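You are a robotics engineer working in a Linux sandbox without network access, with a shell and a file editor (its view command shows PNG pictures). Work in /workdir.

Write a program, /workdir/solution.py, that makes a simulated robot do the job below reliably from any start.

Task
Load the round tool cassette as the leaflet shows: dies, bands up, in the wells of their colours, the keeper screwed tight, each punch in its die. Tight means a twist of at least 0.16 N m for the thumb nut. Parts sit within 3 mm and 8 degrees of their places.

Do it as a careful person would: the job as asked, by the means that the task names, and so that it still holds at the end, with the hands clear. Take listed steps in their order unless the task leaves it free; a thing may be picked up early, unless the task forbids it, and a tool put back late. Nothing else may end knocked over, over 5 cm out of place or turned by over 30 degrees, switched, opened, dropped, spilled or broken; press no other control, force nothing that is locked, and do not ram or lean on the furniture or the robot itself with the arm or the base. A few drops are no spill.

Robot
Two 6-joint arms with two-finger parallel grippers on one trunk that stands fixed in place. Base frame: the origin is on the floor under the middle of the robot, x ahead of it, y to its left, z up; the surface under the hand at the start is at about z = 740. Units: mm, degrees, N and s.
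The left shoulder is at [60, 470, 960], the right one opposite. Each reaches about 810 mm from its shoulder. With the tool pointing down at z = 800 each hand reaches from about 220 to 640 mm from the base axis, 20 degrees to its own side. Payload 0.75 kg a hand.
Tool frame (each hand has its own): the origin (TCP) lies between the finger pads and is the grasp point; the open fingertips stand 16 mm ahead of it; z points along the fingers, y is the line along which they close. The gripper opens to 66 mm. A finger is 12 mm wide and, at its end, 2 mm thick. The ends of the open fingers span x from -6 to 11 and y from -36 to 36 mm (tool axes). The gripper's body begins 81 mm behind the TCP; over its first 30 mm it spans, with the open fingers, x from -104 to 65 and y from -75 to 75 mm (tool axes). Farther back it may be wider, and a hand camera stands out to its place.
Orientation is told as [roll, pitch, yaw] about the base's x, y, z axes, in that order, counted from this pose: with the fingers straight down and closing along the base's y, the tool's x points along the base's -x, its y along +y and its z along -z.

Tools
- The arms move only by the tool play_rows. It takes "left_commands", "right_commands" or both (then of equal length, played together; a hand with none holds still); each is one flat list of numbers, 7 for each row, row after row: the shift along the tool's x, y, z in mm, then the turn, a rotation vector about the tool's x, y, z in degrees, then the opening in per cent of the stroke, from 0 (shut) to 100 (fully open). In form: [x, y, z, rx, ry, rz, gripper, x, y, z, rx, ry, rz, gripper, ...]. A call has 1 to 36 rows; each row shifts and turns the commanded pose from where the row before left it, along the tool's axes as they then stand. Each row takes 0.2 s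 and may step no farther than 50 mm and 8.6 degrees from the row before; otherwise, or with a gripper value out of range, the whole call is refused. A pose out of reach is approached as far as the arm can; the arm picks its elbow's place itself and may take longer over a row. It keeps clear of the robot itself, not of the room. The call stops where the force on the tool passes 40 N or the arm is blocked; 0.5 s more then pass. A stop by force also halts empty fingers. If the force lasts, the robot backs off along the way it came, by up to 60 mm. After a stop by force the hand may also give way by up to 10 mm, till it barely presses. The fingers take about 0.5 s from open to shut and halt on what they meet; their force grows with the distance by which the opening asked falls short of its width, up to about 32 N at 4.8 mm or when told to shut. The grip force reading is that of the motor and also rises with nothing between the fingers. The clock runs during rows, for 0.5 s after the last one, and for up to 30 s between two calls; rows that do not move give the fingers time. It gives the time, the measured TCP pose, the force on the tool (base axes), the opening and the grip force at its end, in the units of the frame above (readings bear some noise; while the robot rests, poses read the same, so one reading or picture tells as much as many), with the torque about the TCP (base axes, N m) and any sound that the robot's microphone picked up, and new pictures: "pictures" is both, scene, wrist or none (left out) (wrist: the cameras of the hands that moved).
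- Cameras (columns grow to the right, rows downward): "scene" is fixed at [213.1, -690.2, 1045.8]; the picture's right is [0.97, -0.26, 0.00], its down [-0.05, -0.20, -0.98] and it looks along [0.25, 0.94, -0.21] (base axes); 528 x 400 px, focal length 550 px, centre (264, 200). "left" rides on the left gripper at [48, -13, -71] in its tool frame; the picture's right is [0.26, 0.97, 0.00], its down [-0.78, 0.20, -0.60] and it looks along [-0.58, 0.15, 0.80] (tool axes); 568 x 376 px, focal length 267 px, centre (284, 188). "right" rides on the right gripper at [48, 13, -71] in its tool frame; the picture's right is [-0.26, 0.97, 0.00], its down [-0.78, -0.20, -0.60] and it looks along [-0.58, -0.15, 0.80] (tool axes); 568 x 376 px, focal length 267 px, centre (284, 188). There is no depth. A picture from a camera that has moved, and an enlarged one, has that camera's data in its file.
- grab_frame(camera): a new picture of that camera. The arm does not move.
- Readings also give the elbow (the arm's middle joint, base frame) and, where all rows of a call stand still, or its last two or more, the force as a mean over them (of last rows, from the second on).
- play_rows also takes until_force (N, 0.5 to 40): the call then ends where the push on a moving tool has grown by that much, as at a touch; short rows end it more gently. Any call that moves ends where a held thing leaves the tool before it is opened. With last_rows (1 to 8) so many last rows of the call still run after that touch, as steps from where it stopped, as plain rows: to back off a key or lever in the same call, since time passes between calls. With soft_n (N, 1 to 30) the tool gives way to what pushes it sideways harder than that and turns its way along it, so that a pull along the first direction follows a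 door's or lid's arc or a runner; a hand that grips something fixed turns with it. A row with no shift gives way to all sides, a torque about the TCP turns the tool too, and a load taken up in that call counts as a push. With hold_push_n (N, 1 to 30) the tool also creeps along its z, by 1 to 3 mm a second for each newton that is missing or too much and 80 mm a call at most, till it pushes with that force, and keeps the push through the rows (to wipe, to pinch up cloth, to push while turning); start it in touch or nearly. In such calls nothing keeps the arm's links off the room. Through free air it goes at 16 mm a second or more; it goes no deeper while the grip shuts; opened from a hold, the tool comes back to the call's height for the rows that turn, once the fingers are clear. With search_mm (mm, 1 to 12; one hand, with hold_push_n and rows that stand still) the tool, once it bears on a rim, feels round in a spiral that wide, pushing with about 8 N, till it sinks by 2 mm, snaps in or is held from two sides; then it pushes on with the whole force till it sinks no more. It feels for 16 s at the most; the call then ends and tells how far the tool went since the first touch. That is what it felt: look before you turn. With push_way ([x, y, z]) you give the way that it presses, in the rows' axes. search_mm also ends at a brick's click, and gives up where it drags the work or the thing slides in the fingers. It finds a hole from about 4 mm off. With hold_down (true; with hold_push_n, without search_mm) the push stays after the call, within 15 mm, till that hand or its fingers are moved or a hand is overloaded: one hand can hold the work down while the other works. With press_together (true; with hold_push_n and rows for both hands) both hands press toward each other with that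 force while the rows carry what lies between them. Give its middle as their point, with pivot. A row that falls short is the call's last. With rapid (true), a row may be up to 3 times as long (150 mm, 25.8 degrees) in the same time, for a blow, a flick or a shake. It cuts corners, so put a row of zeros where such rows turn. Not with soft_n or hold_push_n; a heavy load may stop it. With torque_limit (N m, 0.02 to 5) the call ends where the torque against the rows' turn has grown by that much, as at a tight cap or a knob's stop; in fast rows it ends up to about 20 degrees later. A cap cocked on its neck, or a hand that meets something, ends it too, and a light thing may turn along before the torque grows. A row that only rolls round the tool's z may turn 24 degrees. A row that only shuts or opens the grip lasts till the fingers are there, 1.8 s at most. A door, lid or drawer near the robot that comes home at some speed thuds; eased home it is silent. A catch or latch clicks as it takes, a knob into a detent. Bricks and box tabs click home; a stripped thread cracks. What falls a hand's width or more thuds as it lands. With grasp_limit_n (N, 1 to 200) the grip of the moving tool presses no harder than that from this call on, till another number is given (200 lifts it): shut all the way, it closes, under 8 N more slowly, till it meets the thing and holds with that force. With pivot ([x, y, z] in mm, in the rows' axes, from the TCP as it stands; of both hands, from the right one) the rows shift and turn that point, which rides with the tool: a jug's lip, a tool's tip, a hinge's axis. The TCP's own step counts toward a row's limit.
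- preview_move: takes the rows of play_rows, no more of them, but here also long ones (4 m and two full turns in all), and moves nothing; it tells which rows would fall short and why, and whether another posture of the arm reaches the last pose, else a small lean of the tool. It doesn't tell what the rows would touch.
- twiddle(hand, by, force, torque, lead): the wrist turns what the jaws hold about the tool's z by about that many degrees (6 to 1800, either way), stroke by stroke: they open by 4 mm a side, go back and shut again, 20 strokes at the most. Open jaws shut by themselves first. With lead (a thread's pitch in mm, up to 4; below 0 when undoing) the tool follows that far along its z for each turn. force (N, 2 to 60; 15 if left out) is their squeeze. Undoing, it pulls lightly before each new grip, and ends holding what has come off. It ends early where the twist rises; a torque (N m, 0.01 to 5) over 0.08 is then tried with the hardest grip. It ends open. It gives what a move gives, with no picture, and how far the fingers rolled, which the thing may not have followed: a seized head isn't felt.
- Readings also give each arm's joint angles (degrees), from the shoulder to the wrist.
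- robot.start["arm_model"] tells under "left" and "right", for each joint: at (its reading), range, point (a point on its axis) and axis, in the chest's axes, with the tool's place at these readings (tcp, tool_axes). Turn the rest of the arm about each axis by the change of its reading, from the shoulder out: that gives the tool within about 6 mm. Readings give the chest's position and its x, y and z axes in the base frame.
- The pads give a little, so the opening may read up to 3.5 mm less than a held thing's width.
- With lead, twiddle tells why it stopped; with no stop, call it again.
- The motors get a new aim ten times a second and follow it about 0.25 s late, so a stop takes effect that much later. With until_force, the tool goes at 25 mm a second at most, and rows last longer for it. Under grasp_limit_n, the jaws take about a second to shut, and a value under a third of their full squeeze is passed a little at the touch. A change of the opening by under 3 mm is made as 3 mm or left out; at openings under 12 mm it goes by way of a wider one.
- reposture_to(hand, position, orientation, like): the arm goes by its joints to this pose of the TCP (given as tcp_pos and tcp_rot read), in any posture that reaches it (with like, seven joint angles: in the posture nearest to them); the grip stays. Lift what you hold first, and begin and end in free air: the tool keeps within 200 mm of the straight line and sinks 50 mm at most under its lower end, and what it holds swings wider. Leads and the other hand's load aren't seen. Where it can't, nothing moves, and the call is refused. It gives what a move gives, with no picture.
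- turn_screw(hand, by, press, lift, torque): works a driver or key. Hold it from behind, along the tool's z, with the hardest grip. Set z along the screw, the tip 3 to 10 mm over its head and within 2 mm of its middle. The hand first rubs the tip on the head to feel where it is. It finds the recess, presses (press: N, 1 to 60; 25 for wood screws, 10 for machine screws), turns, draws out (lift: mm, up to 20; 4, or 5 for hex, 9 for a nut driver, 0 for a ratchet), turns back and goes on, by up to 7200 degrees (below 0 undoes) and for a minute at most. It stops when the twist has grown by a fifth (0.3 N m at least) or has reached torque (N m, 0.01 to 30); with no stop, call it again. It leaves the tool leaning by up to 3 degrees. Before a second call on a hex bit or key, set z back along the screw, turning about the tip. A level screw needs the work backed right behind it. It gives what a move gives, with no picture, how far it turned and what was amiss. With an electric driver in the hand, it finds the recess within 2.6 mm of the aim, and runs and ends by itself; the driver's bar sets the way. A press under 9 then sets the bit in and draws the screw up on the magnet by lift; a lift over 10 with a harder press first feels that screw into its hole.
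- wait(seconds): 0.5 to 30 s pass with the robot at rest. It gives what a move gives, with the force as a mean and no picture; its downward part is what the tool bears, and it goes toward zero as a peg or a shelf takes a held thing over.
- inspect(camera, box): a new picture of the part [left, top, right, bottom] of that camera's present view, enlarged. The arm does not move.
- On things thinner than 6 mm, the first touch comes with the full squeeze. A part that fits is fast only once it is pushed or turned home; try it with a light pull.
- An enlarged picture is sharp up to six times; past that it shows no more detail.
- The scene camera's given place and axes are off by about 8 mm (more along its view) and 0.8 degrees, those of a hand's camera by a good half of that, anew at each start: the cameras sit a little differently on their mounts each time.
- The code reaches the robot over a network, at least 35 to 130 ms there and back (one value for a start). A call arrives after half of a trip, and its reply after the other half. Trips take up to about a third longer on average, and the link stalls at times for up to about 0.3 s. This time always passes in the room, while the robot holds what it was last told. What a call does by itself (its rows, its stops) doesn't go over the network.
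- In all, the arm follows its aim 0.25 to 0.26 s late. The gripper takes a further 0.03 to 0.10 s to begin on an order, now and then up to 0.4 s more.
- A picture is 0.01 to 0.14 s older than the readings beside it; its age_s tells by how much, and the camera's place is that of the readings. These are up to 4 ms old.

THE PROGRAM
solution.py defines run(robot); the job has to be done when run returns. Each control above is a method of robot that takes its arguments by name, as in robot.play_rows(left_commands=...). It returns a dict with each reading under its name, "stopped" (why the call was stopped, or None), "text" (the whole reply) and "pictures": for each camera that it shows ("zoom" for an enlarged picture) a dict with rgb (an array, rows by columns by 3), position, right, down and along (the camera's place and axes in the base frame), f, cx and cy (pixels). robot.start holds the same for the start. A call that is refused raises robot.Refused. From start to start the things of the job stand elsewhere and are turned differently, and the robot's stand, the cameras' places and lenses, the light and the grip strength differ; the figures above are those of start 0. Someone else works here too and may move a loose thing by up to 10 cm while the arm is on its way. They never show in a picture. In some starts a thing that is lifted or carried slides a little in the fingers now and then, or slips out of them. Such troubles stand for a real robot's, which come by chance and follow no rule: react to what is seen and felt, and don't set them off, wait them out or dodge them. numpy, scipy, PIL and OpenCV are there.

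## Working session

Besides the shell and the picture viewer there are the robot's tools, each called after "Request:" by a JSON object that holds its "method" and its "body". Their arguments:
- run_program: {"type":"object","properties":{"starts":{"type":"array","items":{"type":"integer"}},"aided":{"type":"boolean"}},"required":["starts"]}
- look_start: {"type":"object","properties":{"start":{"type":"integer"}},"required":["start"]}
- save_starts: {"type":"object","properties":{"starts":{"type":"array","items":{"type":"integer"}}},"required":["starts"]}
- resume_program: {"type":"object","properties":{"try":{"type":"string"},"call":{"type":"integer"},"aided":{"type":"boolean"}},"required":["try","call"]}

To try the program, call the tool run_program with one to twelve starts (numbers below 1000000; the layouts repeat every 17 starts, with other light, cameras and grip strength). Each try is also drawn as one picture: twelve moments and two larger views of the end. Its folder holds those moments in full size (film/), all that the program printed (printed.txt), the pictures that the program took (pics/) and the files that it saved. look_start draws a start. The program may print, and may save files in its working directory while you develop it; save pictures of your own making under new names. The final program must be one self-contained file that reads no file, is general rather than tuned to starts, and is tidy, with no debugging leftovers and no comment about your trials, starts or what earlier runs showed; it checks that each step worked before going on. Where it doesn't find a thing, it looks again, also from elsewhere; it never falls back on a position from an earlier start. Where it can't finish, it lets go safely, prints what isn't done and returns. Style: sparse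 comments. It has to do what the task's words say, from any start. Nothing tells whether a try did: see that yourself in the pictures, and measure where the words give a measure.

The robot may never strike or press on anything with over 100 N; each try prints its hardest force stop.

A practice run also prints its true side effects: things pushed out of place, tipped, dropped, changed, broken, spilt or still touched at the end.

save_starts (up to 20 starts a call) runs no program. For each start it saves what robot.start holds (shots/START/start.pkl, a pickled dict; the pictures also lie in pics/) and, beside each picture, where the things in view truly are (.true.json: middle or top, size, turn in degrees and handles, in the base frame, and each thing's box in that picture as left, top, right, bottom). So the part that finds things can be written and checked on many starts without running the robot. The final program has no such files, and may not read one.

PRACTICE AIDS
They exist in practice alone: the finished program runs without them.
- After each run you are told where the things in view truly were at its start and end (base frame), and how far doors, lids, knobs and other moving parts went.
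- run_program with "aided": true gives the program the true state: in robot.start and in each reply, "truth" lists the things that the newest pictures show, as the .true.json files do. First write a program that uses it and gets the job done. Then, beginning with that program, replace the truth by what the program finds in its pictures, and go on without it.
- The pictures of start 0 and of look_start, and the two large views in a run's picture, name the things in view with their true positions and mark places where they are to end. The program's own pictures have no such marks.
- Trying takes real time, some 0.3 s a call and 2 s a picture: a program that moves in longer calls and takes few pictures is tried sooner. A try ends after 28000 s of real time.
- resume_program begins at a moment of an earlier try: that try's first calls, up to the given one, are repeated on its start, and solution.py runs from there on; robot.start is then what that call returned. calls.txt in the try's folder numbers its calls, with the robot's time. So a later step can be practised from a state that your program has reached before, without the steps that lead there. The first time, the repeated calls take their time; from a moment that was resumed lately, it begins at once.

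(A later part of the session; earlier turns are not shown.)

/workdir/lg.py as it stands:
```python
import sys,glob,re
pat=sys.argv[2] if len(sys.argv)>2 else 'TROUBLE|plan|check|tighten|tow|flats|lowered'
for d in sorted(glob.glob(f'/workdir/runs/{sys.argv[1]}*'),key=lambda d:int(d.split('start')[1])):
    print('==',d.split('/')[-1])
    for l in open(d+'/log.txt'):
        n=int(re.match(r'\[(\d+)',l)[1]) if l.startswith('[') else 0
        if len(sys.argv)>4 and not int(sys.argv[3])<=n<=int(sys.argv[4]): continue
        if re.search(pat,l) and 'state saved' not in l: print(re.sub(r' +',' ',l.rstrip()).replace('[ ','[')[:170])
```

```bash
cd /workdir && ./build.sh && cat src/g_plan.py && sed -n 1,60p runs/049_start2009/calls.txt | cut -c1-200
```

```text
# ---------------------------------------------------------------- choosing grips

# a grip is told by its slant against the part's axis and its yaw about that axis
SLANTS, YAWS = np.arange(-180, 180, 5), np.arange(-180, 180, 10)
GRIP_AXES = np.array([[hand_axes(yaw, slant) for yaw in YAWS] for slant in SLANTS])
# ways to take a part: the opening to spare, how much higher to grip, how far the fingers may graze, the penalty
TAKES = [(22, 0.0, 0.0, 0.0), (11, 0.0, 0.0, 1.0), (11, 3.5, 0.0, 4.0), (8, 3.5, 4.0, 30.0)]
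UPRIGHT_REACH = 578.0


class Planner:
    """Finds the hand and grip that bring a part to its seat, by way of the table if need be."""

    def __init__(self, bench):
        self.bench, self.known, self.missed = bench, {}, []

    def strain(self, arm, poses, gap, blocks, rise):
        """How awkward it is to come down to each pose; infinite where it can't be done."""
        flat = poses.reshape(-1, 4, 4)
        cost = np.full(len(flat), np.inf)
        ok = (flat[:, 2, 2] < -0.45) & (flat[:, 2, 0] < 0.8) & (np.abs(flat[:, 2, 1]) < 0.3)
        ok[ok] = arm.reaches(flat[ok]) & arm.reaches(above(flat[ok], rise))
        if ok.any():
            T, skin = flat[ok], hand_skin(gap)
            lever = np.linalg.norm((skin - PAD)[:, ::2], axis=1) + 5
            way = np.array([T, shifted(T, 18 * EZ), above(T, 25), above(T, rise)])
            room = (clearance(way, skin, blocks, self.bench.wall) / lever).min(axis=(0, 2))
            q, lean = arm.joints(T), np.degrees(np.arcsin(np.clip(-T[:, 2, 0], -1, 1)))
            terms = [lean / 28, np.minimum(lean, 0) / 25, T[:, 2, 1] / 0.1, np.maximum(0.2 - room, 0) / 0.09,
                     np.maximum(48 - q[:, 2], 0) / 14, np.maximum(34 - q[:, 2], 0) / 4,
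                     q[:, 3] / 55, np.maximum(32 - q[:, 4], 0) / 10, q[:, 5] / 130]
            cost[ok] = np.where(room > 0.05, np.square(terms).sum(0), np.inf)
        return cost.reshape(poses.shape[:-2])

    def grips(self, part, T, height):
        """The tool's pose for each grip on the part at T, taken at this height along its axis."""
        poses = np.zeros(GRIP_AXES.shape[:2] + (4, 4))
        poses[..., :3, :3], poses[..., 3, 3] = GRIP_AXES, 1
        poses[..., :3, 3] = height * EZ - GRIP_AXES @ part.pad
        return T @ poses

    def seating(self, arm, part, height):
        """The strain of seating the part, for each grip."""
        bench = self.bench
        T = shifted(bench.base.T @ bench.seat(part, 0.0), part.drop * EZ)
        cost = 1.5 * self.strain(arm, self.grips(part, T, height), part.width + 9, bench.blocks(part), 60)
        if part is bench.nut:
            cost[SLANTS != 0] = np.inf
        if part.period:
            cost = np.maximum(cost, np.maximum(np.roll(cost, 1, 1), np.roll(cost, -1, 1)) - 1)
        cost = np.min([np.roll(cost, k, 1) for k in range(0, 36, int(part.period or 10) // 10)], axis=0)
        return cost.max(1, keepdims=True) if part.kind == 'punch' else cost

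    def spots(self, part):
        """Free places on the table, clear of its edge: first one that suits both hands, then some that suit one."""
        x, y = np.meshgrid(np.arange(TABLE_EDGE + 60, 481, 15.0), np.arange(-300, 301, 15.0))
        points = np.c_[x.ravel(), y.ravel(), np.full(x.size, TABLE + 200)]
        blocks = [block[:6] + (2 * TABLE,) for block in self.bench.blocks(part)]
        free = np.minimum(clearance(np.eye(4), points, blocks, 1e4), points[:, 0] - TABLE_EDGE + 15) - part.radius
        far = np.array([np.linalg.norm(points[:, :2] - arm.chain.shoulder[:2], axis=1) for arm in self.bench.arms])
        spots = []
        for weights in ((1, 1), (1, 0.15), (1, 0), (0, 1)):
            cost = weights @ np.maximum(far - 530, 0) / 40 + np.maximum(85 - free, 0) / 15
            cost += np.linalg.norm(points[:, :2] - (340, 30), axis=1) / 400
            for spot in spots:
                cost[np.linalg.norm(points[:, :2] - spot, axis=1) < 50] = np.inf
            spots.append(points[np.where(free > 22, cost, np.inf).argmin(), :2])
        return spots

    def places(self, part):
        """All poses in which the part could be set down, the upright ones first."""
        spots = self.spots(part)
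        ways = [(spot, 0, 0) for spot in spots]
        ways += [(spot - part.height / 2 * heading(yaw)[:2], 90, yaw) for spot in spots for yaw in range(-180, 180, 30)]
        return [pose(rot(EZ * yaw), (*spot, TABLE)) @ part.rest(pitch) for spot, pitch, yaw in ways]

    def anyhow(self, arm):
        """Poses just over the table for the held part as it hangs from an upright hand."""
        poses = []
        for spot in self.spots(arm.load):
            tool = pose(hand_axes(bearing(spot - arm.chain.shoulder[:2]), 0), (*spot, TABLE))
            skin = np.vstack([hand_skin(arm.gap), apply(arm.grasp, arm.load.skin())])
            poses.append(shifted(tool @ arm.grasp, skin[:, 2].max() * EZ))
        return poses

    def resting(self, arm, part, n, height):
        """The least strain of each slant with the part in its n-th place on the table."""
        key = 'resting', arm.side, n, height
            grips = self.grips(part, self.known['places'][n], height)
            self.known[key] = self.strain(arm, grips, part.width + 16, self.bench.blocks(part), 60).min(1, keepdims=True)

    def onward(self, arm, part, height, hops):
        """For each grip: the least strain still to come, and the number of the place to rest the part in, if any."""
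        key = 'onward', arm.side, height, hops
            best = self.seating(arm, part, height) + 0 * YAWS
            choice = np.full(best.shape, -1)
            for n, T in enumerate(self.known['places'] if hops else ()):
                again = part.grip_height(T)
                after = min((self.resting(other, part, n, again) + self.onward(other, part, again, hops - 1)[0]).min()
                            for other in self.bench.arms)
                total = self.resting(arm, part, n, height) + part.relay_cost + after
                best, choice = np.minimum(best, total), np.where(total < best, n, choice)
            self.known[key] = best, choice

    def by_ends(self, arm, part, T):
        """The least strain in taking a part that lies on its side by its ends, and the tool's pose for it."""
        axes = [hand_axes(bearing(T[:3, 2]) + side, lean) for side in (90, -90) for lean in range(0, 61, 5)]
        grips = np.array([pose(R, apply(T, part.height / 2 * EZ) - R @ part.pad) for R in axes])
        cost = self.strain(arm, grips, arm.STROKE, self.bench.blocks(part), 60)
        return cost.min(), grips[cost.argmin()]

    def pick(self, part):
        """The hand, its pose and opening for taking the part, and where to rest it (None: straight to its seat)."""
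        place, options = self.bench.where(part), []
        places, upright = self.places(part), len(self.spots(part))
        places = places[:upright + 12 * bool(pitch_of(place))]
        self.known = {'places': places}
        blocks = self.bench.blocks(part) if part.state == 'askew' else self.bench.blocks()
        for spare, higher, leeway, penalty in TAKES:
            if any(option[0] < penalty for option in options):
                break
            height = part.grip_height(place) + higher * round(place[2, 2])
            grips = self.grips(part, place, height)
            lower = [block[:5] + (block[5] - leeway, block[6] - leeway) for block in blocks]
            for arm in self.bench.arms:
                rest, choice = self.onward(arm, part, height, 2)
                total = self.strain(arm, shifted(grips, leeway / 2 * EZ), part.width + spare, lower, 60) + rest + penalty
                for T in (T for other, T in self.missed if other is arm):
                    total += 15 * np.exp(-np.square((grips - T) / (0.6, 0.6, 0.6, 30)).sum((-2, -1)))
                best = np.unravel_index(total.argmin(), total.shape)
                options.append((total[best], arm, grips[best], part.width + spare, choice[best]))
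        for arm in self.bench.arms if part.state == 'loose' and part.pitch == 90 else ():
            cost, T = self.by_ends(arm, part, place)
            options.append((cost + 60, arm, T, arm.STROKE, upright))
        total, arm, T, opening, choice = min(options, key=lambda option: option[0])
        if not np.isfinite(total):
            raise Blocked(f'no hand can bring the {part.name} to its place')
        log('plan', part.name, arm.side, 'cost', round(total, 1), 'lean', round(math.degrees(math.asin(-T[2, 0]))), 'yaw', round(bearing(np.cross(T[:3, 1], EZ))), 'open', opening, 'rest', None if choice < 0 else (places[choice][:3, 3], pitch_of(places[choice])))
        return arm, T, opening, None if choice < 0 else places[choice]

    def hold(self, part, slant):
        """The hand and its pose for a grip, up to this slant, on a part that stays where it sits."""
        grips = self.grips(part, self.bench.base.T @ self.bench.seat(part), part.hold)[np.abs(SLANTS) <= slant]
        costs = [self.strain(arm, grips, part.width + 12, self.bench.blocks(), 60) for arm in self.bench.arms]
        if not np.isfinite(np.min(costs)):
            raise Blocked(f'no hand can hold the {part.name} where it sits')
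        side, *best = np.unravel_index(np.argmin(costs), np.shape(costs))
        return self.bench.arms[side], grips[tuple(best)]

    def berth(self):
        """How to shift the base so that a hand can stand upright over it; None if it may stay."""
        bench = self.bench
        at = bench.base.T[:3, 3]
        far = lambda p: min(norm((p - arm.chain.shoulder)[:2]) for arm in bench.arms)
        if far(at) < UPRIGHT_REACH:
            return None
        blocks = [b[:6] + (2 * TABLE,) for b in bench.blocks(bench.base, *bench.dies.values(), bench.keeper)]
        gaps = lambda d: clearance(np.eye(4), at + 99 * EZ + np.linspace(0, 1, 9)[:, None] * d, blocks, 1e4) - bench.base.radius
        shifts = [length * heading(a) for length in range(20, 131, 5) for a in range(0, 360, 10)]
        shifts = [d for d in shifts if far(at + d) < UPRIGHT_REACH - 8 and gaps(d).min() > min(gaps(d)[0] - 0.5, 6)]
        if not shifts:
            raise Blocked('there is no room to bring the base nearer')
        return min(shifts, key=lambda d: norm(d) + 0.8 * far(at + d))

    def afterwards(self, part, rest):
        """For each turn of the part at this resting place, the least strain in taking it on to its seat."""
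        height = part.grip_height(rest)
        grips, blocks = self.grips(part, rest, height), self.bench.blocks(part)
        costs = [(self.strain(arm, grips, part.width + 22, blocks, 60), self.seating(arm, part, height)) for arm in self.bench.arms]
        return np.array([min(20, *((np.roll(take, -k, 1) + seat).min() for take, seat in costs)) for k in range(len(YAWS))])

    def put(self, arm, places, more=0.0, limit=np.inf):
        """Of these poses for the held part, the number of the one that strains least; None if none will do."""
        cost = self.strain(arm, np.array(places) @ inv(arm.grasp), arm.span + 9, self.bench.blocks(), 45) + more
        log('put', round(cost.min(), 1), limit)
        return int(cost.argmin()) if cost.min() < limit else None


1 1.8 s play_rows
2 1.9 s inspect
3 3.8 s play_rows
4 3.9 s inspect
5 7.9 s play_rows
6 10.1 s play_rows
7 10.3 s grab_frame
8 11.2 s inspect
9 12.4 s inspect
10 12.7 s inspect
11 13.5 s inspect
12 14.3 s inspect
13 14.9 s inspect
14 17.5 s play_rows
15 17.6 s grab_frame
16 18.1 s inspect
17 19.2 s inspect
18 19.8 s inspect
19 20.4 s inspect
20 21.2 s inspect
21 21.9 s inspect
22 24.7 s play_rows
23 24.9 s grab_frame
24 25.9 s inspect
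25 29.5 s play_rows
26 33.1 s play_rows
27 33.3 s grab_frame
28 33.7 s inspect
29 34.6 s inspect
30 35.3 s inspect
31 37.7 s play_rows
32 37.8 s grab_frame
33 38.2 s inspect
34 40.8 s play_rows
35 40.9 s grab_frame
36 41.3 s inspect
37 44.9 s play_rows
38 47.3 s play_rows
39 47.5 s grab_frame
40 48.0 s inspect
41 48.8 s inspect
42 53.2 s play_rows
43 53.3 s inspect
44 55.2 s play_rows
45 55.3 s inspect
46 57.2 s play_rows
47 58.2 s play_rows
48 59.5 s play_rows
49 61.1 s play_rows
50 61.2 s inspect
51 64.5 s play_rows
52 64.6 s inspect
53 65.0 s inspect
54 66.8 s play_rows
55 67.0 s inspect
56 67.3 s inspect
57 68.9 s play_rows
58 70.0 s play_rows
59 71.4 s play_rows
60 72.5 s play_rows
```

Request:
{"method": "run_program", "body": {"starts": [2009], "aided": true}}

```text
start 2009: the program ran to its end; ended at 1515 s after 959 calls; force stops 0; side effects: none; picture: runs/050_start2009/film.png
truly, at the start (base frame, mm): cassette base middle [484.0, 333.0, 769.0], turned 0.0 degrees; red upsetting die middle [301.0, 233.0, 753.0], turned -171.0 degrees; red upsetting punch middle [505.0, -184.0, 771.0], turned 100.0 degrees; yellow hexagon die middle [336.0, 141.0, 753.0], turned 47.0 degrees; yellow hexagon punch middle [426.0, 191.0, 771.0], turned -128.0 degrees; blue piercing die middle [486.0, 127.0, 753.0], turned -72.0 degrees; blue piercing punch middle [422.0, -117.0, 771.0], turned -150.0 degrees; keeper disc middle [452.0, 5.0, 748.0], turned -75.0 degrees; thumb nut middle [559.0, 148.0, 748.0], turned 147.0 degrees; carbide segment middle [395.0, -287.0, 754.0], turned 110.0 degrees; carbide segment middle [460.0, -287.0, 754.0], turned -110.0 degrees; punch stand middle [560.0, -35.0, 752.0], turned -90.0 degrees; carbide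 segment middle [395.0, -345.0, 754.0], turned -10.0 degrees
truly, at the end (base frame, mm): cassette base middle [489.0, 338.0, 769.0], turned -1.0 degrees; red upsetting punch middle [490.0, 371.0, 787.0], turned 124.0 degrees; yellow hexagon die middle [461.0, 322.0, 759.0], turned 89.0 degrees; yellow hexagon punch middle [461.0, 322.0, 787.0], turned -92.0 degrees; blue piercing die middle [518.0, 321.0, 759.0], turned -85.0 degrees; blue piercing punch middle [518.0, 321.0, 787.0], turned -153.0 degrees; keeper disc middle [489.0, 338.0, 780.0], turned 0.0 degrees; thumb nut middle [489.0, 338.0, 797.0], turned -76.0 degrees; carbide segment middle [395.0, -345.0, 754.0], turned -10.0 degrees; flanged casing middle [465.0, -470.0, 757.0], turned -90.0 degrees; carbide segment middle [395.0, -287.0, 754.0], turned 110.0 degrees; carbide segment middle [460.0, -345.0, 754.0], turned 10.0 degrees; clamp ring middle [465.0, -595.0, 748.0], turned -70.0 degrees; carbide segment middle [525.0, -345.0, 754.0], turned 175.0 degrees
the nut is not where it was
The wrist reads a twist of 0.33 N m at the nut.
The cassette is loaded.
```

```bash
cd /workdir && python3 lg.py 050 'camera|put|plan|TROUBLE|lowered|held|down' | cut -c1-220 | head -120
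```

```text
== 050_start2009
[2 2s] camera left 0.86 [3.28 5.6 1.79 0.01 0.36 0.23]
[2 2s] camera left 0.85 [3.13 5.64 1.87 0.03 0.46 0.23]
[4 4s] camera right 0.82 [-0.19 -2.93 3.22 0.01 -0.23 0.2 ]
[4 4s] camera right 0.85 [-0.08 -2.98 3.42 0.01 -0.31 0.23]
[39 42s] plan red die left cost 0.3 lean 0 yaw -49 open 56.0 rest None
[47 54s] held red die 0.73 [1.7 -2.16 -0.57 -0.34 0.19 0.03] gap 33.5
[47 54s] TRUTH red die [303.0, 234.0, 795.0] -172.0 0 | believed held 0 [0. 0. 13.] 0
[47 54s] put 0.2 5.5
[50 57s] held red die 0.71 [0.05 -0.06 -0.05 -0.04 -0.01 -0.02] gap 33.5
[50 57s] put 0.2 5.5
[53 60s] held red die 0.71 [-0.04 0.02 0.02 0.05 0.09 -0.01] gap 33.5
[59 68s] lowered 4.0 [4.14 -0.08 11.45] [-10.9, 2.9, 14.3]
[60 73s] lowered 4.0 [5. 0.14 11.76] [12.7, -4.1, 0.4]
[61 77s] lowered 4.0 [4.55 0.41 11.65] [12.3, -4.9, 0.4]
[63 79s] held red die 0.7 [-0.11 0.14 0.11 0.43 0.27 -0.02] gap 33.5
[63 79s] put 0.2 5.5
[66 81s] held red die 0.7 [0.06 0.01 -0.05 0.06 -0.08 -0.02] gap 33.5
[66 81s] put 0.2 5.5
[69 84s] held red die 0.71 [-0.06 0.05 0.03 0.13 0.07 -0.02] gap 33.5
[73 90s] lowered 4.0 [1.59 -0.45 11.14] [0.1, -0.5, 17.4]
[74 94s] lowered 4.0 [1.89 -0.39 11.55] [4.7, -1.9, -0.2]
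[75 99s] lowered 4.0 [4.28 1.41 11.95] [12.6, -4.0, -2.2]
[77 101s] held red die 0.7 [-0.03 0.29 0.35 0.8 -0.08 -0.02] gap 33.5
[77 101s] put 0.2 5.5
[80 103s] held red die 0.71 [0.01 0.02 -0.04 0.07 -0.02 -0.02] gap 33.5
[80 103s] put 0.2 5.5
[83 106s] held red die 0.69 [0.01 0.09 0.02 0.21 -0.05 0.01] gap 33.5
[91 117s] lowered 4.0 [3.43 0.19 11.75] [1.1, 0.7, 18.4]
[92 121s] lowered 4.0 [5.26 -0.45 12.19] [10.0, -1.7, -2.6]
[93 125s] lowered 4.0 [5.42 -0.26 11.98] [10.8, -3.2, 3.0]
[95 128s] held red die 0.71 [-0.18 0.06 0.12 0.19 0.5 -0.02] gap 33.5
[95 128s] put 0.2 5.5
[98 130s] held red die 0.72 [0.01 0.01 -0.02 0.03 -0.01 -0.02] gap 33.5
[98 130s] put 0.2 5.5
[101 132s] held red die 0.7 [0. 0.07 0.01 0.18 -0.02 -0.01] gap 33.5
[103 136s] lowered 4.0 [2.11 -0.33 11.52] [-4.1, 0.7, 16.9]
[104 140s] lowered 4.0 [5.05 0.51 11.88] [-1.3, -1.1, -1.8]
[105 144s] lowered 4.0 [5.15 0.61 11.88] [13.4, -3.4, -1.4]
[107 147s] held red die 0.72 [-0.21 0.15 0.12 0.51 0.64 -0.04] gap 33.5
[107 147s] put 0.0 inf
[107 147s] put 0.3 inf
[109 151s] held red die 0.7 [-0.01 0.06 -0.06 0.1 -0.02 -0.02] gap 33.5
[111 155s] down [0.75 -2.25 2.03 -0.48 -0.3 0.34]
[115 159s] plan red die left cost 0.3 lean 0 yaw -60 open 56.0 rest None
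[124 171s] held red die 0.7 [1.64 -1.76 0.39 0.04 -0.11 0.02] gap 33.5
[124 171s] TRUTH red die [335.0, 8.0, 793.0] 177.0 0 | believed held 0 [0. 0. 13.] 0
[124 171s] put 0.2 7.5
[127 175s] held red die 0.72 [-0.03 -0.03 0.02 -0.13 0.03 -0.03] gap 33.5
[127 175s] put 0.1 7.5
[130 177s] held red die 0.71 [-0.04 0.04 0. 0.11 0.06 -0.03] gap 33.5
[132 181s] lowered 4.0 [2.88 -0.9 11.66] [-11.3, 1.6, 13.7]
[133 186s] lowered 4.0 [3.72 -0.09 11.85] [12.0, -2.1, 1.1]
[134 190s] lowered 4.0 [4.57 -0.12 11.91] [11.1, -2.4, 1.3]
[136 192s] held red die 0.7 [-0.15 0.2 0.17 0.53 0.33 -0.06] gap 33.5
[136 192s] put 0.2 7.5
[139 194s] held red die 0.71 [0.03 0.01 0. 0.04 -0.04 -0.03] gap 33.5
[139 194s] put 0.2 7.5
[142 197s] held red die 0.7 [-0.01 0.09 -0.01 0.22 0.03 -0.03] gap 33.5
[144 200s] lowered 4.0 [2.27 -0.77 11.69] [-8.6, 0.7, 16.0]
[145 205s] lowered 4.0 [4.68 -0.39 12.02] [12.5, -3.3, -1.0]
[146 209s] lowered 4.0 [4.36 0.21 11.73] [12.5, -4.4, 0.0]
[148 212s] held red die 0.72 [-0.12 0.11 0.14 0.31 0.28 -0.04] gap 33.5
[148 212s] put 0.2 7.5
[151 214s] held red die 0.72 [-0.03 -0. 0. -0.01 0.04 -0.03] gap 33.5
[151 214s] put 0.2 7.5
[154 216s] held red die 0.71 [-0.01 0.05 -0.03 0.14 0.04 -0.02] gap 33.5
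[158 222s] lowered 4.0 [1.81 -0.32 11.4 ] [0.1, -1.4, 18.3]
[159 226s] lowered 4.0 [3.73 -0.76 11.71] [5.8, -2.1, -2.6]
[160 231s] lowered 4.0 [3.55 -0.43 11.63] [12.9, -3.4, -0.6]
[162 233s] held red die 0.72 [-0.13 0.21 0.22 0.56 0.31 -0.05] gap 33.5
[162 233s] put 0.2 7.5
[165 235s] held red die 0.72 [0.05 -0. -0.04 0.03 -0.07 -0.04] gap 33.5
[165 235s] put 0.2 7.5
[168 238s] held red die 0.7 [-0.01 0.08 0. 0.21 0.01 -0.04] gap 33.5
[174 246s] lowered 4.0 [5.02 -0.99 11.94] [-10.0, 3.4, 12.9]
[175 251s] lowered 4.0 [5.3 -0.88 12.23] [5.2, -2.3, -2.0]
[176 255s] lowered 4.0 [6.22 -0.01 12.12] [11.1, -2.6, 0.4]
[178 257s] held red die 0.74 [-0.14 0.05 0.06 0.21 0.43 -0.04] gap 33.5
[178 257s] put 0.0 inf
[178 257s] put 0.3 inf
[180 262s] held red die 0.7 [0. 0.06 -0.05 0.09 -0.02 -0.03] gap 33.5
[182 266s] down [0.82 -0.83 1.19 -0.01 -0.15 -0.2 ]
[186 270s] plan red die left cost 0.3 lean 0 yaw -60 open 56.0 rest None
[196 282s] held red die 0.7 [2.18 -2.23 0.28 0.16 -0.51 0.04] gap 33.5
[196 282s] TRUTH red die [336.0, 11.0, 793.0] 176.0 1 | believed held 0 [0. 0. 13.] 0
[196 282s] put 0.2 9.5
[199 286s] held red die 0.72 [-0.03 -0.04 0. -0.15 0.06 -0.03] gap 33.5
[199 286s] put 0.2 9.5
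[202 288s] held red die 0.7 [-0.04 0.01 0.01 0.04 0.09 0.04] gap 33.5
[206 295s] lowered 4.0 [0.53 -0.17 11.44] [-8.2, 1.7, 17.2]
[207 299s] lowered 4.0 [4.8 -0.6 11.85] [11.4, -3.0, 0.4]
[208 303s] lowered 4.0 [4.83 0.03 11.71] [9.6, -2.7, 2.6]
[210 306s] held red die 0.71 [-0.15 0.28 0.28 0.66 0.27 -0.03] gap 33.5
[210 306s] put 0.2 9.5
[213 308s] held red die 0.72 [0.02 0.01 -0.03 0.03 -0.04 -0.03] gap 33.5
[213 308s] put 0.2 9.5
[216 310s] held red die 0.69 [-0.01 0.07 0.01 0.19 0.01 -0.02] gap 33.5
[218 314s] lowered 4.0 [3.12 0.23 11.57] [2.7, 0.0, 18.3]
[219 318s] lowered 4.0 [4.45 0.33 12.19] [13.2, -3.4, -1.9]
[220 323s] lowered 4.0 [4.91 0.94 12.02] [11.3, -3.3, 2.3]
[222 325s] held red die 0.7 [-0.2 0.12 0.14 0.34 0.56 -0.03] gap 33.5
[222 325s] put 0.2 9.5
[225 327s] held red die 0.71 [-0. -0.01 0.01 -0.01 -0.01 -0.02] gap 33.5
[225 327s] put 0.2 9.5
[228 330s] held red die 0.7 [-0.01 0.09 -0.02 0.23 0.02 -0.02] gap 33.5
[236 341s] lowered 4.0 [2.37 -0.72 11.51] [0.4, -1.7, 15.9]
[237 345s] lowered 4.0 [3.67 -0.69 11.88] [12.0, -3.1, -0.2]
[238 349s] lowered 4.0 [4.04 0.17 11.68] [13.0, -2.7, -1.0]
[240 352s] held red die 0.71 [-0.16 0.11 0.17 0.26 0.41 -0.03] gap 33.5
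[240 352s] put 0.2 9.5
[243 354s] held red die 0.72 [0.04 0. -0.03 0.03 -0.05 -0.03] gap 33.5
[243 354s] put 0.2 9.5
[246 356s] held red die 0.71 [-0.03 0.05 -0.01 0.14 0.06 -0.02] gap 33.5
[248 360s] lowered 4.0 [0.72 -0.9 11.27] [-9.5, 2.0, 17.4]
[249 364s] lowered 4.0 [2.4 -0.93 11.65] [-2.6, -1.2, -0.2]
[250 368s] lowered 4.0 [4.26 -0.34 11.7 ] [12.1, -3.5, 0.6]
[252 371s] held red die 0.72 [-0.15 0.23 0.32 0.53 0.19 -0.04] gap 33.5
[252 371s] put 0.0 inf
[252 371s] put 0.3 inf
```

```bash
cd /workdir && cat src/f_bench.py src/e_world.py
```

```text
# ---------------------------------------------------------------- seeing and moving

class Bench:
    """The two arms, the parts, and the ways to look at them and to move among them."""

    def __init__(self, robot):
        self.robot, self.belief = robot, Belief()
        self.arms = [Arm(robot, side, self.belief) for side in ('left', 'right')]
        part = lambda *args: Part(self.belief, *args)
        self.base, self.stand = part('base', base_shape()), part('stand', stand_shape())
        self.keeper, self.nut = part('keeper', keeper_shape()), part('nut', nut_shape())
        self.dies = {c: part('die', die_shape(c), c) for c in WELLS}
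        self.punches = {c: part('punch', punch_shape(c), c) for c in ('yellow', 'red', 'blue')}
        self.loading = [*self.dies.values(), self.keeper, self.nut, *self.punches.values()]
        self.parts = [self.base, self.stand, *self.loading]
        self.wall = LEAFLET

    def seat(self, part, turn=None):
        """The part's place in the frame of the base."""
        at = WELL_RING * heading(WELLS[part.colour]) if part.colour else np.zeros(3)
        return pose(rot(EZ * (part.turn if turn is None else turn)), at + part.seat_z * EZ)

    def where(self, part):
        return self.base.T @ self.seat(part) if part.state == 'seated' else part.T

    def summit(self):
        """How high the base stands with all that sits in it."""
        return max([STUD_TOP] + [part.seat_z + part.height for part in self.loading if part.state == 'seated'])

    def shape_of(self, part):
        """The base is seen together with what sits in it."""
        if part is not self.base:
            return part.shape
        shape = base_shape()
        for p in self.loading:
            if p.state == 'seated':
                shape.add(keeper_shape(holes=False) if p is self.keeper else p.shape, self.seat(p))
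        return shape

    def blocks(self, *without):
        return [block for part in self.parts if part.state not in ('lost', 'held') and part not in without
                for block in part.blocks(self.where(part))]

    def sight(self, view, part):
        """Tell the view which known things may hide this part."""
        arm = view.arm
        others = [p for p in self.parts if p is not part
                  and (p.state in ('loose', 'askew') or (p.state == 'seated' and part is not self.base))]
        view.blockers = [(inv(arm.eye()), finger) for finger in finger_hulls(arm.gap)]
        view.blockers += [(inv(view.T) @ self.where(p), p.shape) for p in others]
        if arm.load and arm.load is not part:
            view.blockers.append((inv(arm.eye()) @ arm.grasp, arm.load.shape))
        return view

    def find_camera(self, arm):
        """Where the camera sits on the hand, from how it sees the fingers at two openings."""
        wide = arm.own(View(self.robot.start['pictures'][arm.side], arm.gains)), fingers_shape(arm.gap)
        arm.fingers(24)
        narrow = arm.look(apply(arm.tool(), 3 * EX), 40), fingers_shape(arm.gap)
        model = lambda errors: inv(arm.eye(errors))
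        prior, cov = self.belief.predict([arm.side], model)
        pairs, freedom = [], 4 * cov + 0.03 * np.eye(6)
        for depth in range(-24, 25, 2):
            C = slide(*wide, shifted(prior, depth * unit(prior[:3, 3])), 18)[0]
            first = refine(*wide, C, C, freedom, 1.0)
            pairs.append((first, refine(*narrow, first[0], first[0], freedom / 16, 0.6)))
        merit = lambda pair: pair[0][2] + pair[1][2] - 0.002 * surprise(prior, cov, *pair[0][:2]) ** 2
        for C, info, score in max(pairs, key=merit):
            if score > 0.5:
                self.belief.update([arm.side], model, C, noise_of(info, C))
            log('camera', arm.side, round(score, 2), self.belief[arm.side][6:12])

    def in_camera(self, arm, part):
        model = lambda errors, place: inv(arm.tool(errors=errors) @ arm.eye(errors)) @ part.model(place)
        return [arm.side, part.name], model

    def match(self, view, part, reach):
        """Fit the part near where it is expected: its pose, the information and the score of the fit."""
        names, model = self.in_camera(view.arm, part)
        prior, cov = self.belief.predict(names, model)
        shape, freedom = self.shape_of(part), 4 * cov + np.diag(np.square([5, 5, 3, 0.7, 0.7, 4]))
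        C, info, score = locate(self.sight(view, part), shape, prior, cov, reach, freedom)
        if not part.period or part.pitch or part.kind == 'punch':
            return C, info, score
        doubt = math.sqrt(cov[5, 5])
        T = spin(view, shape, C, min(part.period, 30 + 5 * doubt))
        turned = refine(view, shape, T, T, freedom, 0.8)
        if doubt > 25:
            self.belief.x[self.belief.slots[part.name][3]] += untwist(inv(prior) @ turned[0])[5]
        return turned if doubt > 25 or turned[2] > score + (0.02 if doubt > 3 else 0.06) else (C, info, score)

    def accept(self, view, part, C, info, score):
        """Tell the filter about a good fit. A part that has moved must not upset what is known of the arm."""
        names, model = self.in_camera(view.arm, part)
        prior, cov = self.belief.predict(names, model)
        miss, odd = untwist(inv(C) @ prior), surprise(prior, cov, C, info)
        log('fit', part.name, part.pitch, round(score, 2), 'miss', miss, 'surprise', round(odd, 1))
        dump(view, self.shape_of(part), C)
        if score < 0.42:
            return False
        if odd > 4.5:
            self.belief.loosen(part.name, [norm(miss[:3]), norm(miss[:3]), 0, norm(miss[3:])])
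            odd = surprise(*self.belief.predict(names, model), C, info)
        if odd > 9:
            return False
        self.belief.update(names, model, C, noise_of(info, C) * max(1, odd / 3.5) ** 2)
        return True

    def observe(self, arm, part, slack=5.0):
        """Look closely at the part where it should be. Gives the view if it is there."""
        cov = self.belief.predict(*self.in_camera(arm, part))[1]
        reach = min(3 * math.sqrt(np.linalg.eigvalsh(cov[:3, :3])[-1]) + slack, 45.0)
        view = arm.look(part.middle, part.size + reach)
        return arm.own(view) if self.accept(view, part, *self.match(view, part, reach)) else None

    def fit_tilted(self, view, part, prior, about, cov, tilts):
        """Fit a part that may have tipped about the pose `about` (its own frame)."""
        best = locate(view, part.shape, prior, cov, 6.0, cov)
        if best[2] < 0.55:
            starts = [slide(view, part.shape, prior @ about @ pose(rot(tilt)) @ inv(about), 14)[0] for tilt in tilts]
            other = max((refine(view, part.shape, T, T, 9 * cov, 2.0) for T in starts), key=lambda fit: fit[2])
            best = other if other[2] > best[2] + 0.04 else best
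        dump(view, part.shape, best[0])
        return best[0], best[2]

    def judge(self, part, T):
        """Note a part that was seen at T as seated or as askew."""
        off = untwist(inv(self.base.T @ self.seat(part)) @ T)
        turn = wrap(off[5], part.period) if part.period else 0.0
        fits = norm(off[:2]) < 2.8 and abs(off[2]) < (1.8 if part is self.nut else 2.5) and norm(off[3:5]) < 5
        log('judge', part.name, off, fits)
        if fits and part is self.dies['yellow']:
            part.turn += turn
        level = unit(np.cross(T[:3, 2], EZ)) if not part.period and abs(T[2, 2]) < 0.99 else T[:3, 1]
        part.state, part.askew = 'seated' if fits else 'askew', pose(swing(T[:3, 1], level) @ T[:3, :3], T[:3, 3])

    def check(self, view, part):
        """Measure how a part that is seated or askew really sits. It is lost if it isn't there."""
        prior = self.where(part)
        cov = np.diag(np.square([0.7, 0.7, 2.5, 1.5, 1.5, 5] if part.state == 'seated' else [2, 2, 3, 4, 4, 5]))
        tilts = [0 * EZ] + [14 * heading(a) for a in range(0, 360, 60)]
        about = pose(None, part.height / 2 * EZ)
        C, score = self.fit_tilted(self.sight(view, part), part, inv(view.T) @ prior, about, cov, tilts)
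        log('check', part.name, round(score, 2), untwist(inv(prior) @ view.T @ C))
        if score < 0.4:
            part.lose(prior[:3, 3])
            raise Blocked(f'the {part.name} is not seen where it was left')
        self.judge(part, view.T @ C)

    def either_end(self, view, C, score, cov):
        """Seen along its axis, the nut looks much the same from both ends; its boss is the harder one to make out."""
        T = C @ pose(rot(EY * 180), 21 * EZ)
        T, _, other = refine(view, self.nut.shape, T, T, cov, 0.8)
        log('ends', round(score, 2), round(other, 2), round(unit(inv(C)[:3, 3])[2], 2))
        facing = unit(inv(C)[:3, 3])[2]
        return (T, other) if abs(facing) > 0.6 and other > score * (0.85 if facing > 0 else 1.18) else (C, score)

    def weigh_up(self, arm):
        """Measure how the held part sits in the fingers. False if it can't be made out."""
        part = arm.load
        view = self.sight(arm.look(apply(arm.tool() @ arm.grasp, part.height / 2 * EZ), part.size + 9), part)
        about = pose(arm.grasp[:3, :3].T, apply(inv(arm.grasp), part.pad))
        ways = np.array([untwist(about @ twist(0.01 * way) @ inv(about)) / 0.01 for way in np.diag([3, 0.6, 3, 1, 6, 1])])
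        cov = ways.T @ ways + np.diag([0, 0, 0, 0, 0, 4.0])
        C, score = self.fit_tilted(view, part, inv(arm.eye()) @ arm.grasp, about, cov, [EY * a for a in range(-32, 33, 8)])
        if part is self.nut and part.state == 'held':
            C, score = self.either_end(view, C, score, cov)
        log('held', part.name, round(score, 2), untwist(inv(inv(arm.eye()) @ arm.grasp) @ C), 'gap', arm.gap)
        if score > 0.42:
            arm.grasp = arm.eye() @ C
        return score > 0.42

    def find_flats(self, arm):
        """Measure how the hexagon tip of the held punch is turned."""
        view = self.sight(arm.look(apply(arm.tool() @ arm.grasp, 8 * EZ), 17), arm.load)
        shape, prior = hexagon_tip_shape(), inv(arm.eye()) @ arm.grasp
        C = spin(view, shape, prior, 60)
        C, _, score = refine(view, shape, C, C, np.diag(np.square([0.4, 0.4, 0.6, 0.05, 0.05, 6])), 0.8)
        log('flats', round(score, 2), untwist(inv(prior) @ C))
        dump(view, shape, C)
        if score > 0.3:
            arm.grasp = arm.grasp @ pose(rot(EZ * wrap(untwist(inv(prior) @ C)[5], 60)))

    def park(self, arm):
        home = pose(hand_axes(-25 * arm.sign, 0), (270, 440 * arm.sign, 1090))
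        if norm((arm.tool() - home)[:3, 3]) > 50:
            self.fly(arm, home)

    def travel(self, arm, goal):
        self.park(next(other for other in self.arms if other is not arm))
        self.fly(arm, goal)

    def fly(self, arm, goal):
        """Rise clear, swing over by the joints and come down to the goal."""
        skin = np.vstack([hand_skin(arm.gap), apply(arm.grasp, arm.load.skin())]) if arm.load else hand_skin(arm.gap)
        blocks, now, best = self.blocks(), arm.tool(), None
        least = 72 - min((skin @ T[2, :3]).min() for T in (now, goal))
        for level in [0] * (norm((goal - now)[:2, 3]) < 60) + [least + more for more in (0, 25, 60, 110, 170)]:
            ends = []
            for T in (now, goal):
                rise = max(TABLE + level - T[2, 3], 0)
                inward = unit((arm.chain.shoulder - T[:3, 3]) * (1, 1, 0))
                tops = [shifted(T, rise * EZ + k * rise * inward) for k in (0, 0.15, 0.4, 0.8)]
                ends.append(next((top for top in tops if arm.joints(top)[2] > min(22, arm.joints(T)[2] - 0.1)), tops[-1]))
            path = arm.sweep(np.array([arm.q] + [arm.joints(T) for T in (*ends, goal)]))
            poses = np.array([now] + [arm.tool(q) for q in path])
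            gaps = clearance(poses, skin, blocks, self.wall).min(1)
            wanted = [gap - 3 + 0.2 * np.linalg.norm(poses[:, :3, 3] - T[:3, 3], axis=1)
                      for gap, T in ((gaps[0], now), (gaps[-1], goal))]
            room = (gaps - np.minimum(np.minimum(*wanted), 22)).min()
            if best is None or room > best[0]:
                best = room, path
            if room >= 0:
                break
        log('travel', arm.side, goal[:3, 3], 'level', round(level), 'room', round(best[0], 1), 'rows', len(best[1]))
        arm.follow(best[1], rest=2)


# ---------------------------------------------------------------- the table

TABLE, TABLE_EDGE, LEAFLET, TRUNK_FRONT, TRUNK_TOP = 740.0, 255.0, 570.0, 178.0, 890.0
PAD = np.array([3.0, 0.0, 10.0])


def pitch_of(T):
    return round(math.degrees(math.acos(np.clip(T[2, 2], -1, 1))) / 90) * 90


class Part:
    """A thing that is lost, loose on the table, held, seated in the base, or askew: at rest in any other way.

    Its frame stands on its foot, with z along its axis."""

    # radius, height, height and width of the grip, height of its foot in the cassette, of its mouth
    SIZES = {'base': (60.0, 58.0, 52.0, 8.0, 0.0, 0.0), 'die': (17.0, 26.0, 17.5, 34.0, 6.0, 18.0),
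             'keeper': (49.0, 17.0, 13.0, 26.0, 32.0, 46.0), 'nut': (15.0, 16.0, 9.0, 30.0, 49.0, 58.0),
             'punch': (9.0, 62.0, 48.0, 18.0, 16.0, 32.0), 'stand': (78.0, 24.0, 0.0, 0.0, 0.0, 0.0)}

    def __init__(self, belief, kind, shape, colour=None):
        self.belief, self.kind, self.shape, self.colour = belief, kind, shape, colour
        self.name = f'{colour} {kind}' if colour else kind
        self.radius, self.height, self.hold, self.width, self.seat_z, self.mouth_z = self.SIZES[kind]
        self.period = {'base': 360.0, 'keeper': 120.0, 'stand': 360.0}.get(kind, 60.0 if colour == 'yellow' else 0.0)
        self.size = math.hypot(self.radius, self.height / 2)
        self.pad = PAD - (2.5 * EX if kind == 'nut' else 0)
        self.relay_cost = 6.0 if kind == 'punch' else 2.5
        # how far it may be left to sink into its seat by itself
        self.drop = 4.5 if kind == 'die' else 0.0
        self.state, self.last, self.doubted = 'lost', None, False
        self.pitch, self.turn, self.askew = 0, 0.0, None

    def grip_height(self, T):
        return self.hold if pitch_of(T) == 0 else self.height / 2

    def rest(self, pitch):
        """How the part lies on the table: upright (0), on its side (90) or on its head (180)."""
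        lift = {0: 0.0, 90: self.radius, 180: self.height}[abs(pitch)]
        return pose(rot(EY * pitch), lift * EZ)

    def model(self, place):
        return pose(rot(EZ * place[3]), place[:3]) @ self.rest(self.pitch)

    @property
    def T(self):
        return self.askew if self.state == 'askew' else self.model(self.belief[self.name])

    @property
    def middle(self):
        return apply(self.T, self.height / 2 * EZ)

    def put(self, at, yaw, pitch, sigma, turn_sigma=60.0):
        self.pitch, self.state = pitch, 'loose'
        self.belief.reset(self.name, [at[0], at[1], TABLE, yaw], [sigma, sigma, 1.0, turn_sigma])

    def lose(self, near):
        self.state, self.last = 'lost', near

    def blocks(self, T=None):
        """Rounded boxes that cover it: x, y, yaw, half length, half width, radius, top."""
        T = self.T if T is None else T
        if self.kind == 'stand':
            return [(T[0, 3], T[1, 3], bearing(T[:3, 0]), 73.0, 28.0, 2.0, T[2, 3] + self.height)]
        if abs(T[2, 2]) < 0.5:
            x, y, z = apply(T, self.height / 2 * EZ)
            return [(x, y, bearing(T[:3, 2]), self.height / 2, self.radius, 0.0, z + self.radius)]
        ends = [(r, apply(T, [(x, y, low - 0.8), (x, y, high + 0.8)])) for x, y, r, low, high, _ in self.shape.solids]
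        return [(*end[0, :2], 0.0, 0.0, 0.0, r, end[:, 2].max()) for r, end in ends]

    def skin(self):
        return np.array([r * heading(a) + z * EZ for _, _, r, low, high, _ in self.shape.solids
                         for z in (low, high) for a in np.arange(0, 360, 360 // int(4 + r / 2))])


def hand_skin(gap):
    """Points all over the underside of the hand, in the tool frame."""
    points = []
    for corners in finger_corners(gap):
        corners = np.concatenate([corners, (corners[:, :2] + corners[:, 2:]) / 2], axis=1)
        for low, high, n in zip(corners, corners[1:], (4, 2, 2, 1)):
            points += [low + (high - low) * k / n for k in range(n)]
    for back, front, side, z in ((-25, 22, 77, -78), (35, 62, 27, -69), (35, 65, 27, -92), (-106, -40, 27, -93),
                                 (-108, -106, 27, -148)):
        x, y = np.meshgrid(np.linspace(back, front, 2 + (front - back) // 25), np.linspace(-side, side, side // 7 + 1))
        points.append(np.c_[x.ravel(), y.ravel(), np.full(x.size, z)])
    return np.vstack(points)


def clearance(poses, points, blocks, wall):
    """For each pose and point, the distance to the table, the leaning leaflet, the trunk and the blocks."""
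    X = (points @ np.swapaxes(poses[..., :3, :3], -1, -2) + poses[..., None, :3, 3]).astype(np.float32)
    x, y, z = X[..., 0], X[..., 1], X[..., 2]
    gap = np.minimum(z - TABLE, 0.9 * (wall + 0.45 * (z - TABLE) - x))
    gap = np.minimum(gap, np.maximum(x - TRUNK_FRONT, z - TRUNK_TOP))
    low, high = X.reshape(-1, 3).min(0) - 30, X.reshape(-1, 3).max(0) + 30
    for bx, by, yaw, length, width, radius, top in blocks:
        span = length + width + radius
        if top < low[2] or bx + span < low[0] or bx - span > high[0] or by + span < low[1] or by - span > high[1]:
            continue
        c, s = np.float32(heading(yaw)[:2])
        dx, dy = x - np.float32(bx), y - np.float32(by)
        along, across = np.abs(c * dx + s * dy) - np.float32(length), np.abs(c * dy - s * dx) - np.float32(width)
        aside = np.hypot(np.maximum(along, 0), np.maximum(across, 0)) - np.float32(radius + 2.5)
        gap = np.minimum(gap, np.maximum(aside, z - np.float32(top)))
    return gap


def above(T, height):
    """A pose higher up, and so far back that a leaning hand still sees where it is going."""
    y = T[..., :3, 1]
    ahead = unit(np.cross(y, EZ))
    lean = np.arcsin(np.clip(-T[..., 2, 0], -1, 1))
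    return shifted(T, height * (np.cross(ahead, y) - ahead * np.tan(np.maximum(lean - 0.25, 0))[..., None]))
```

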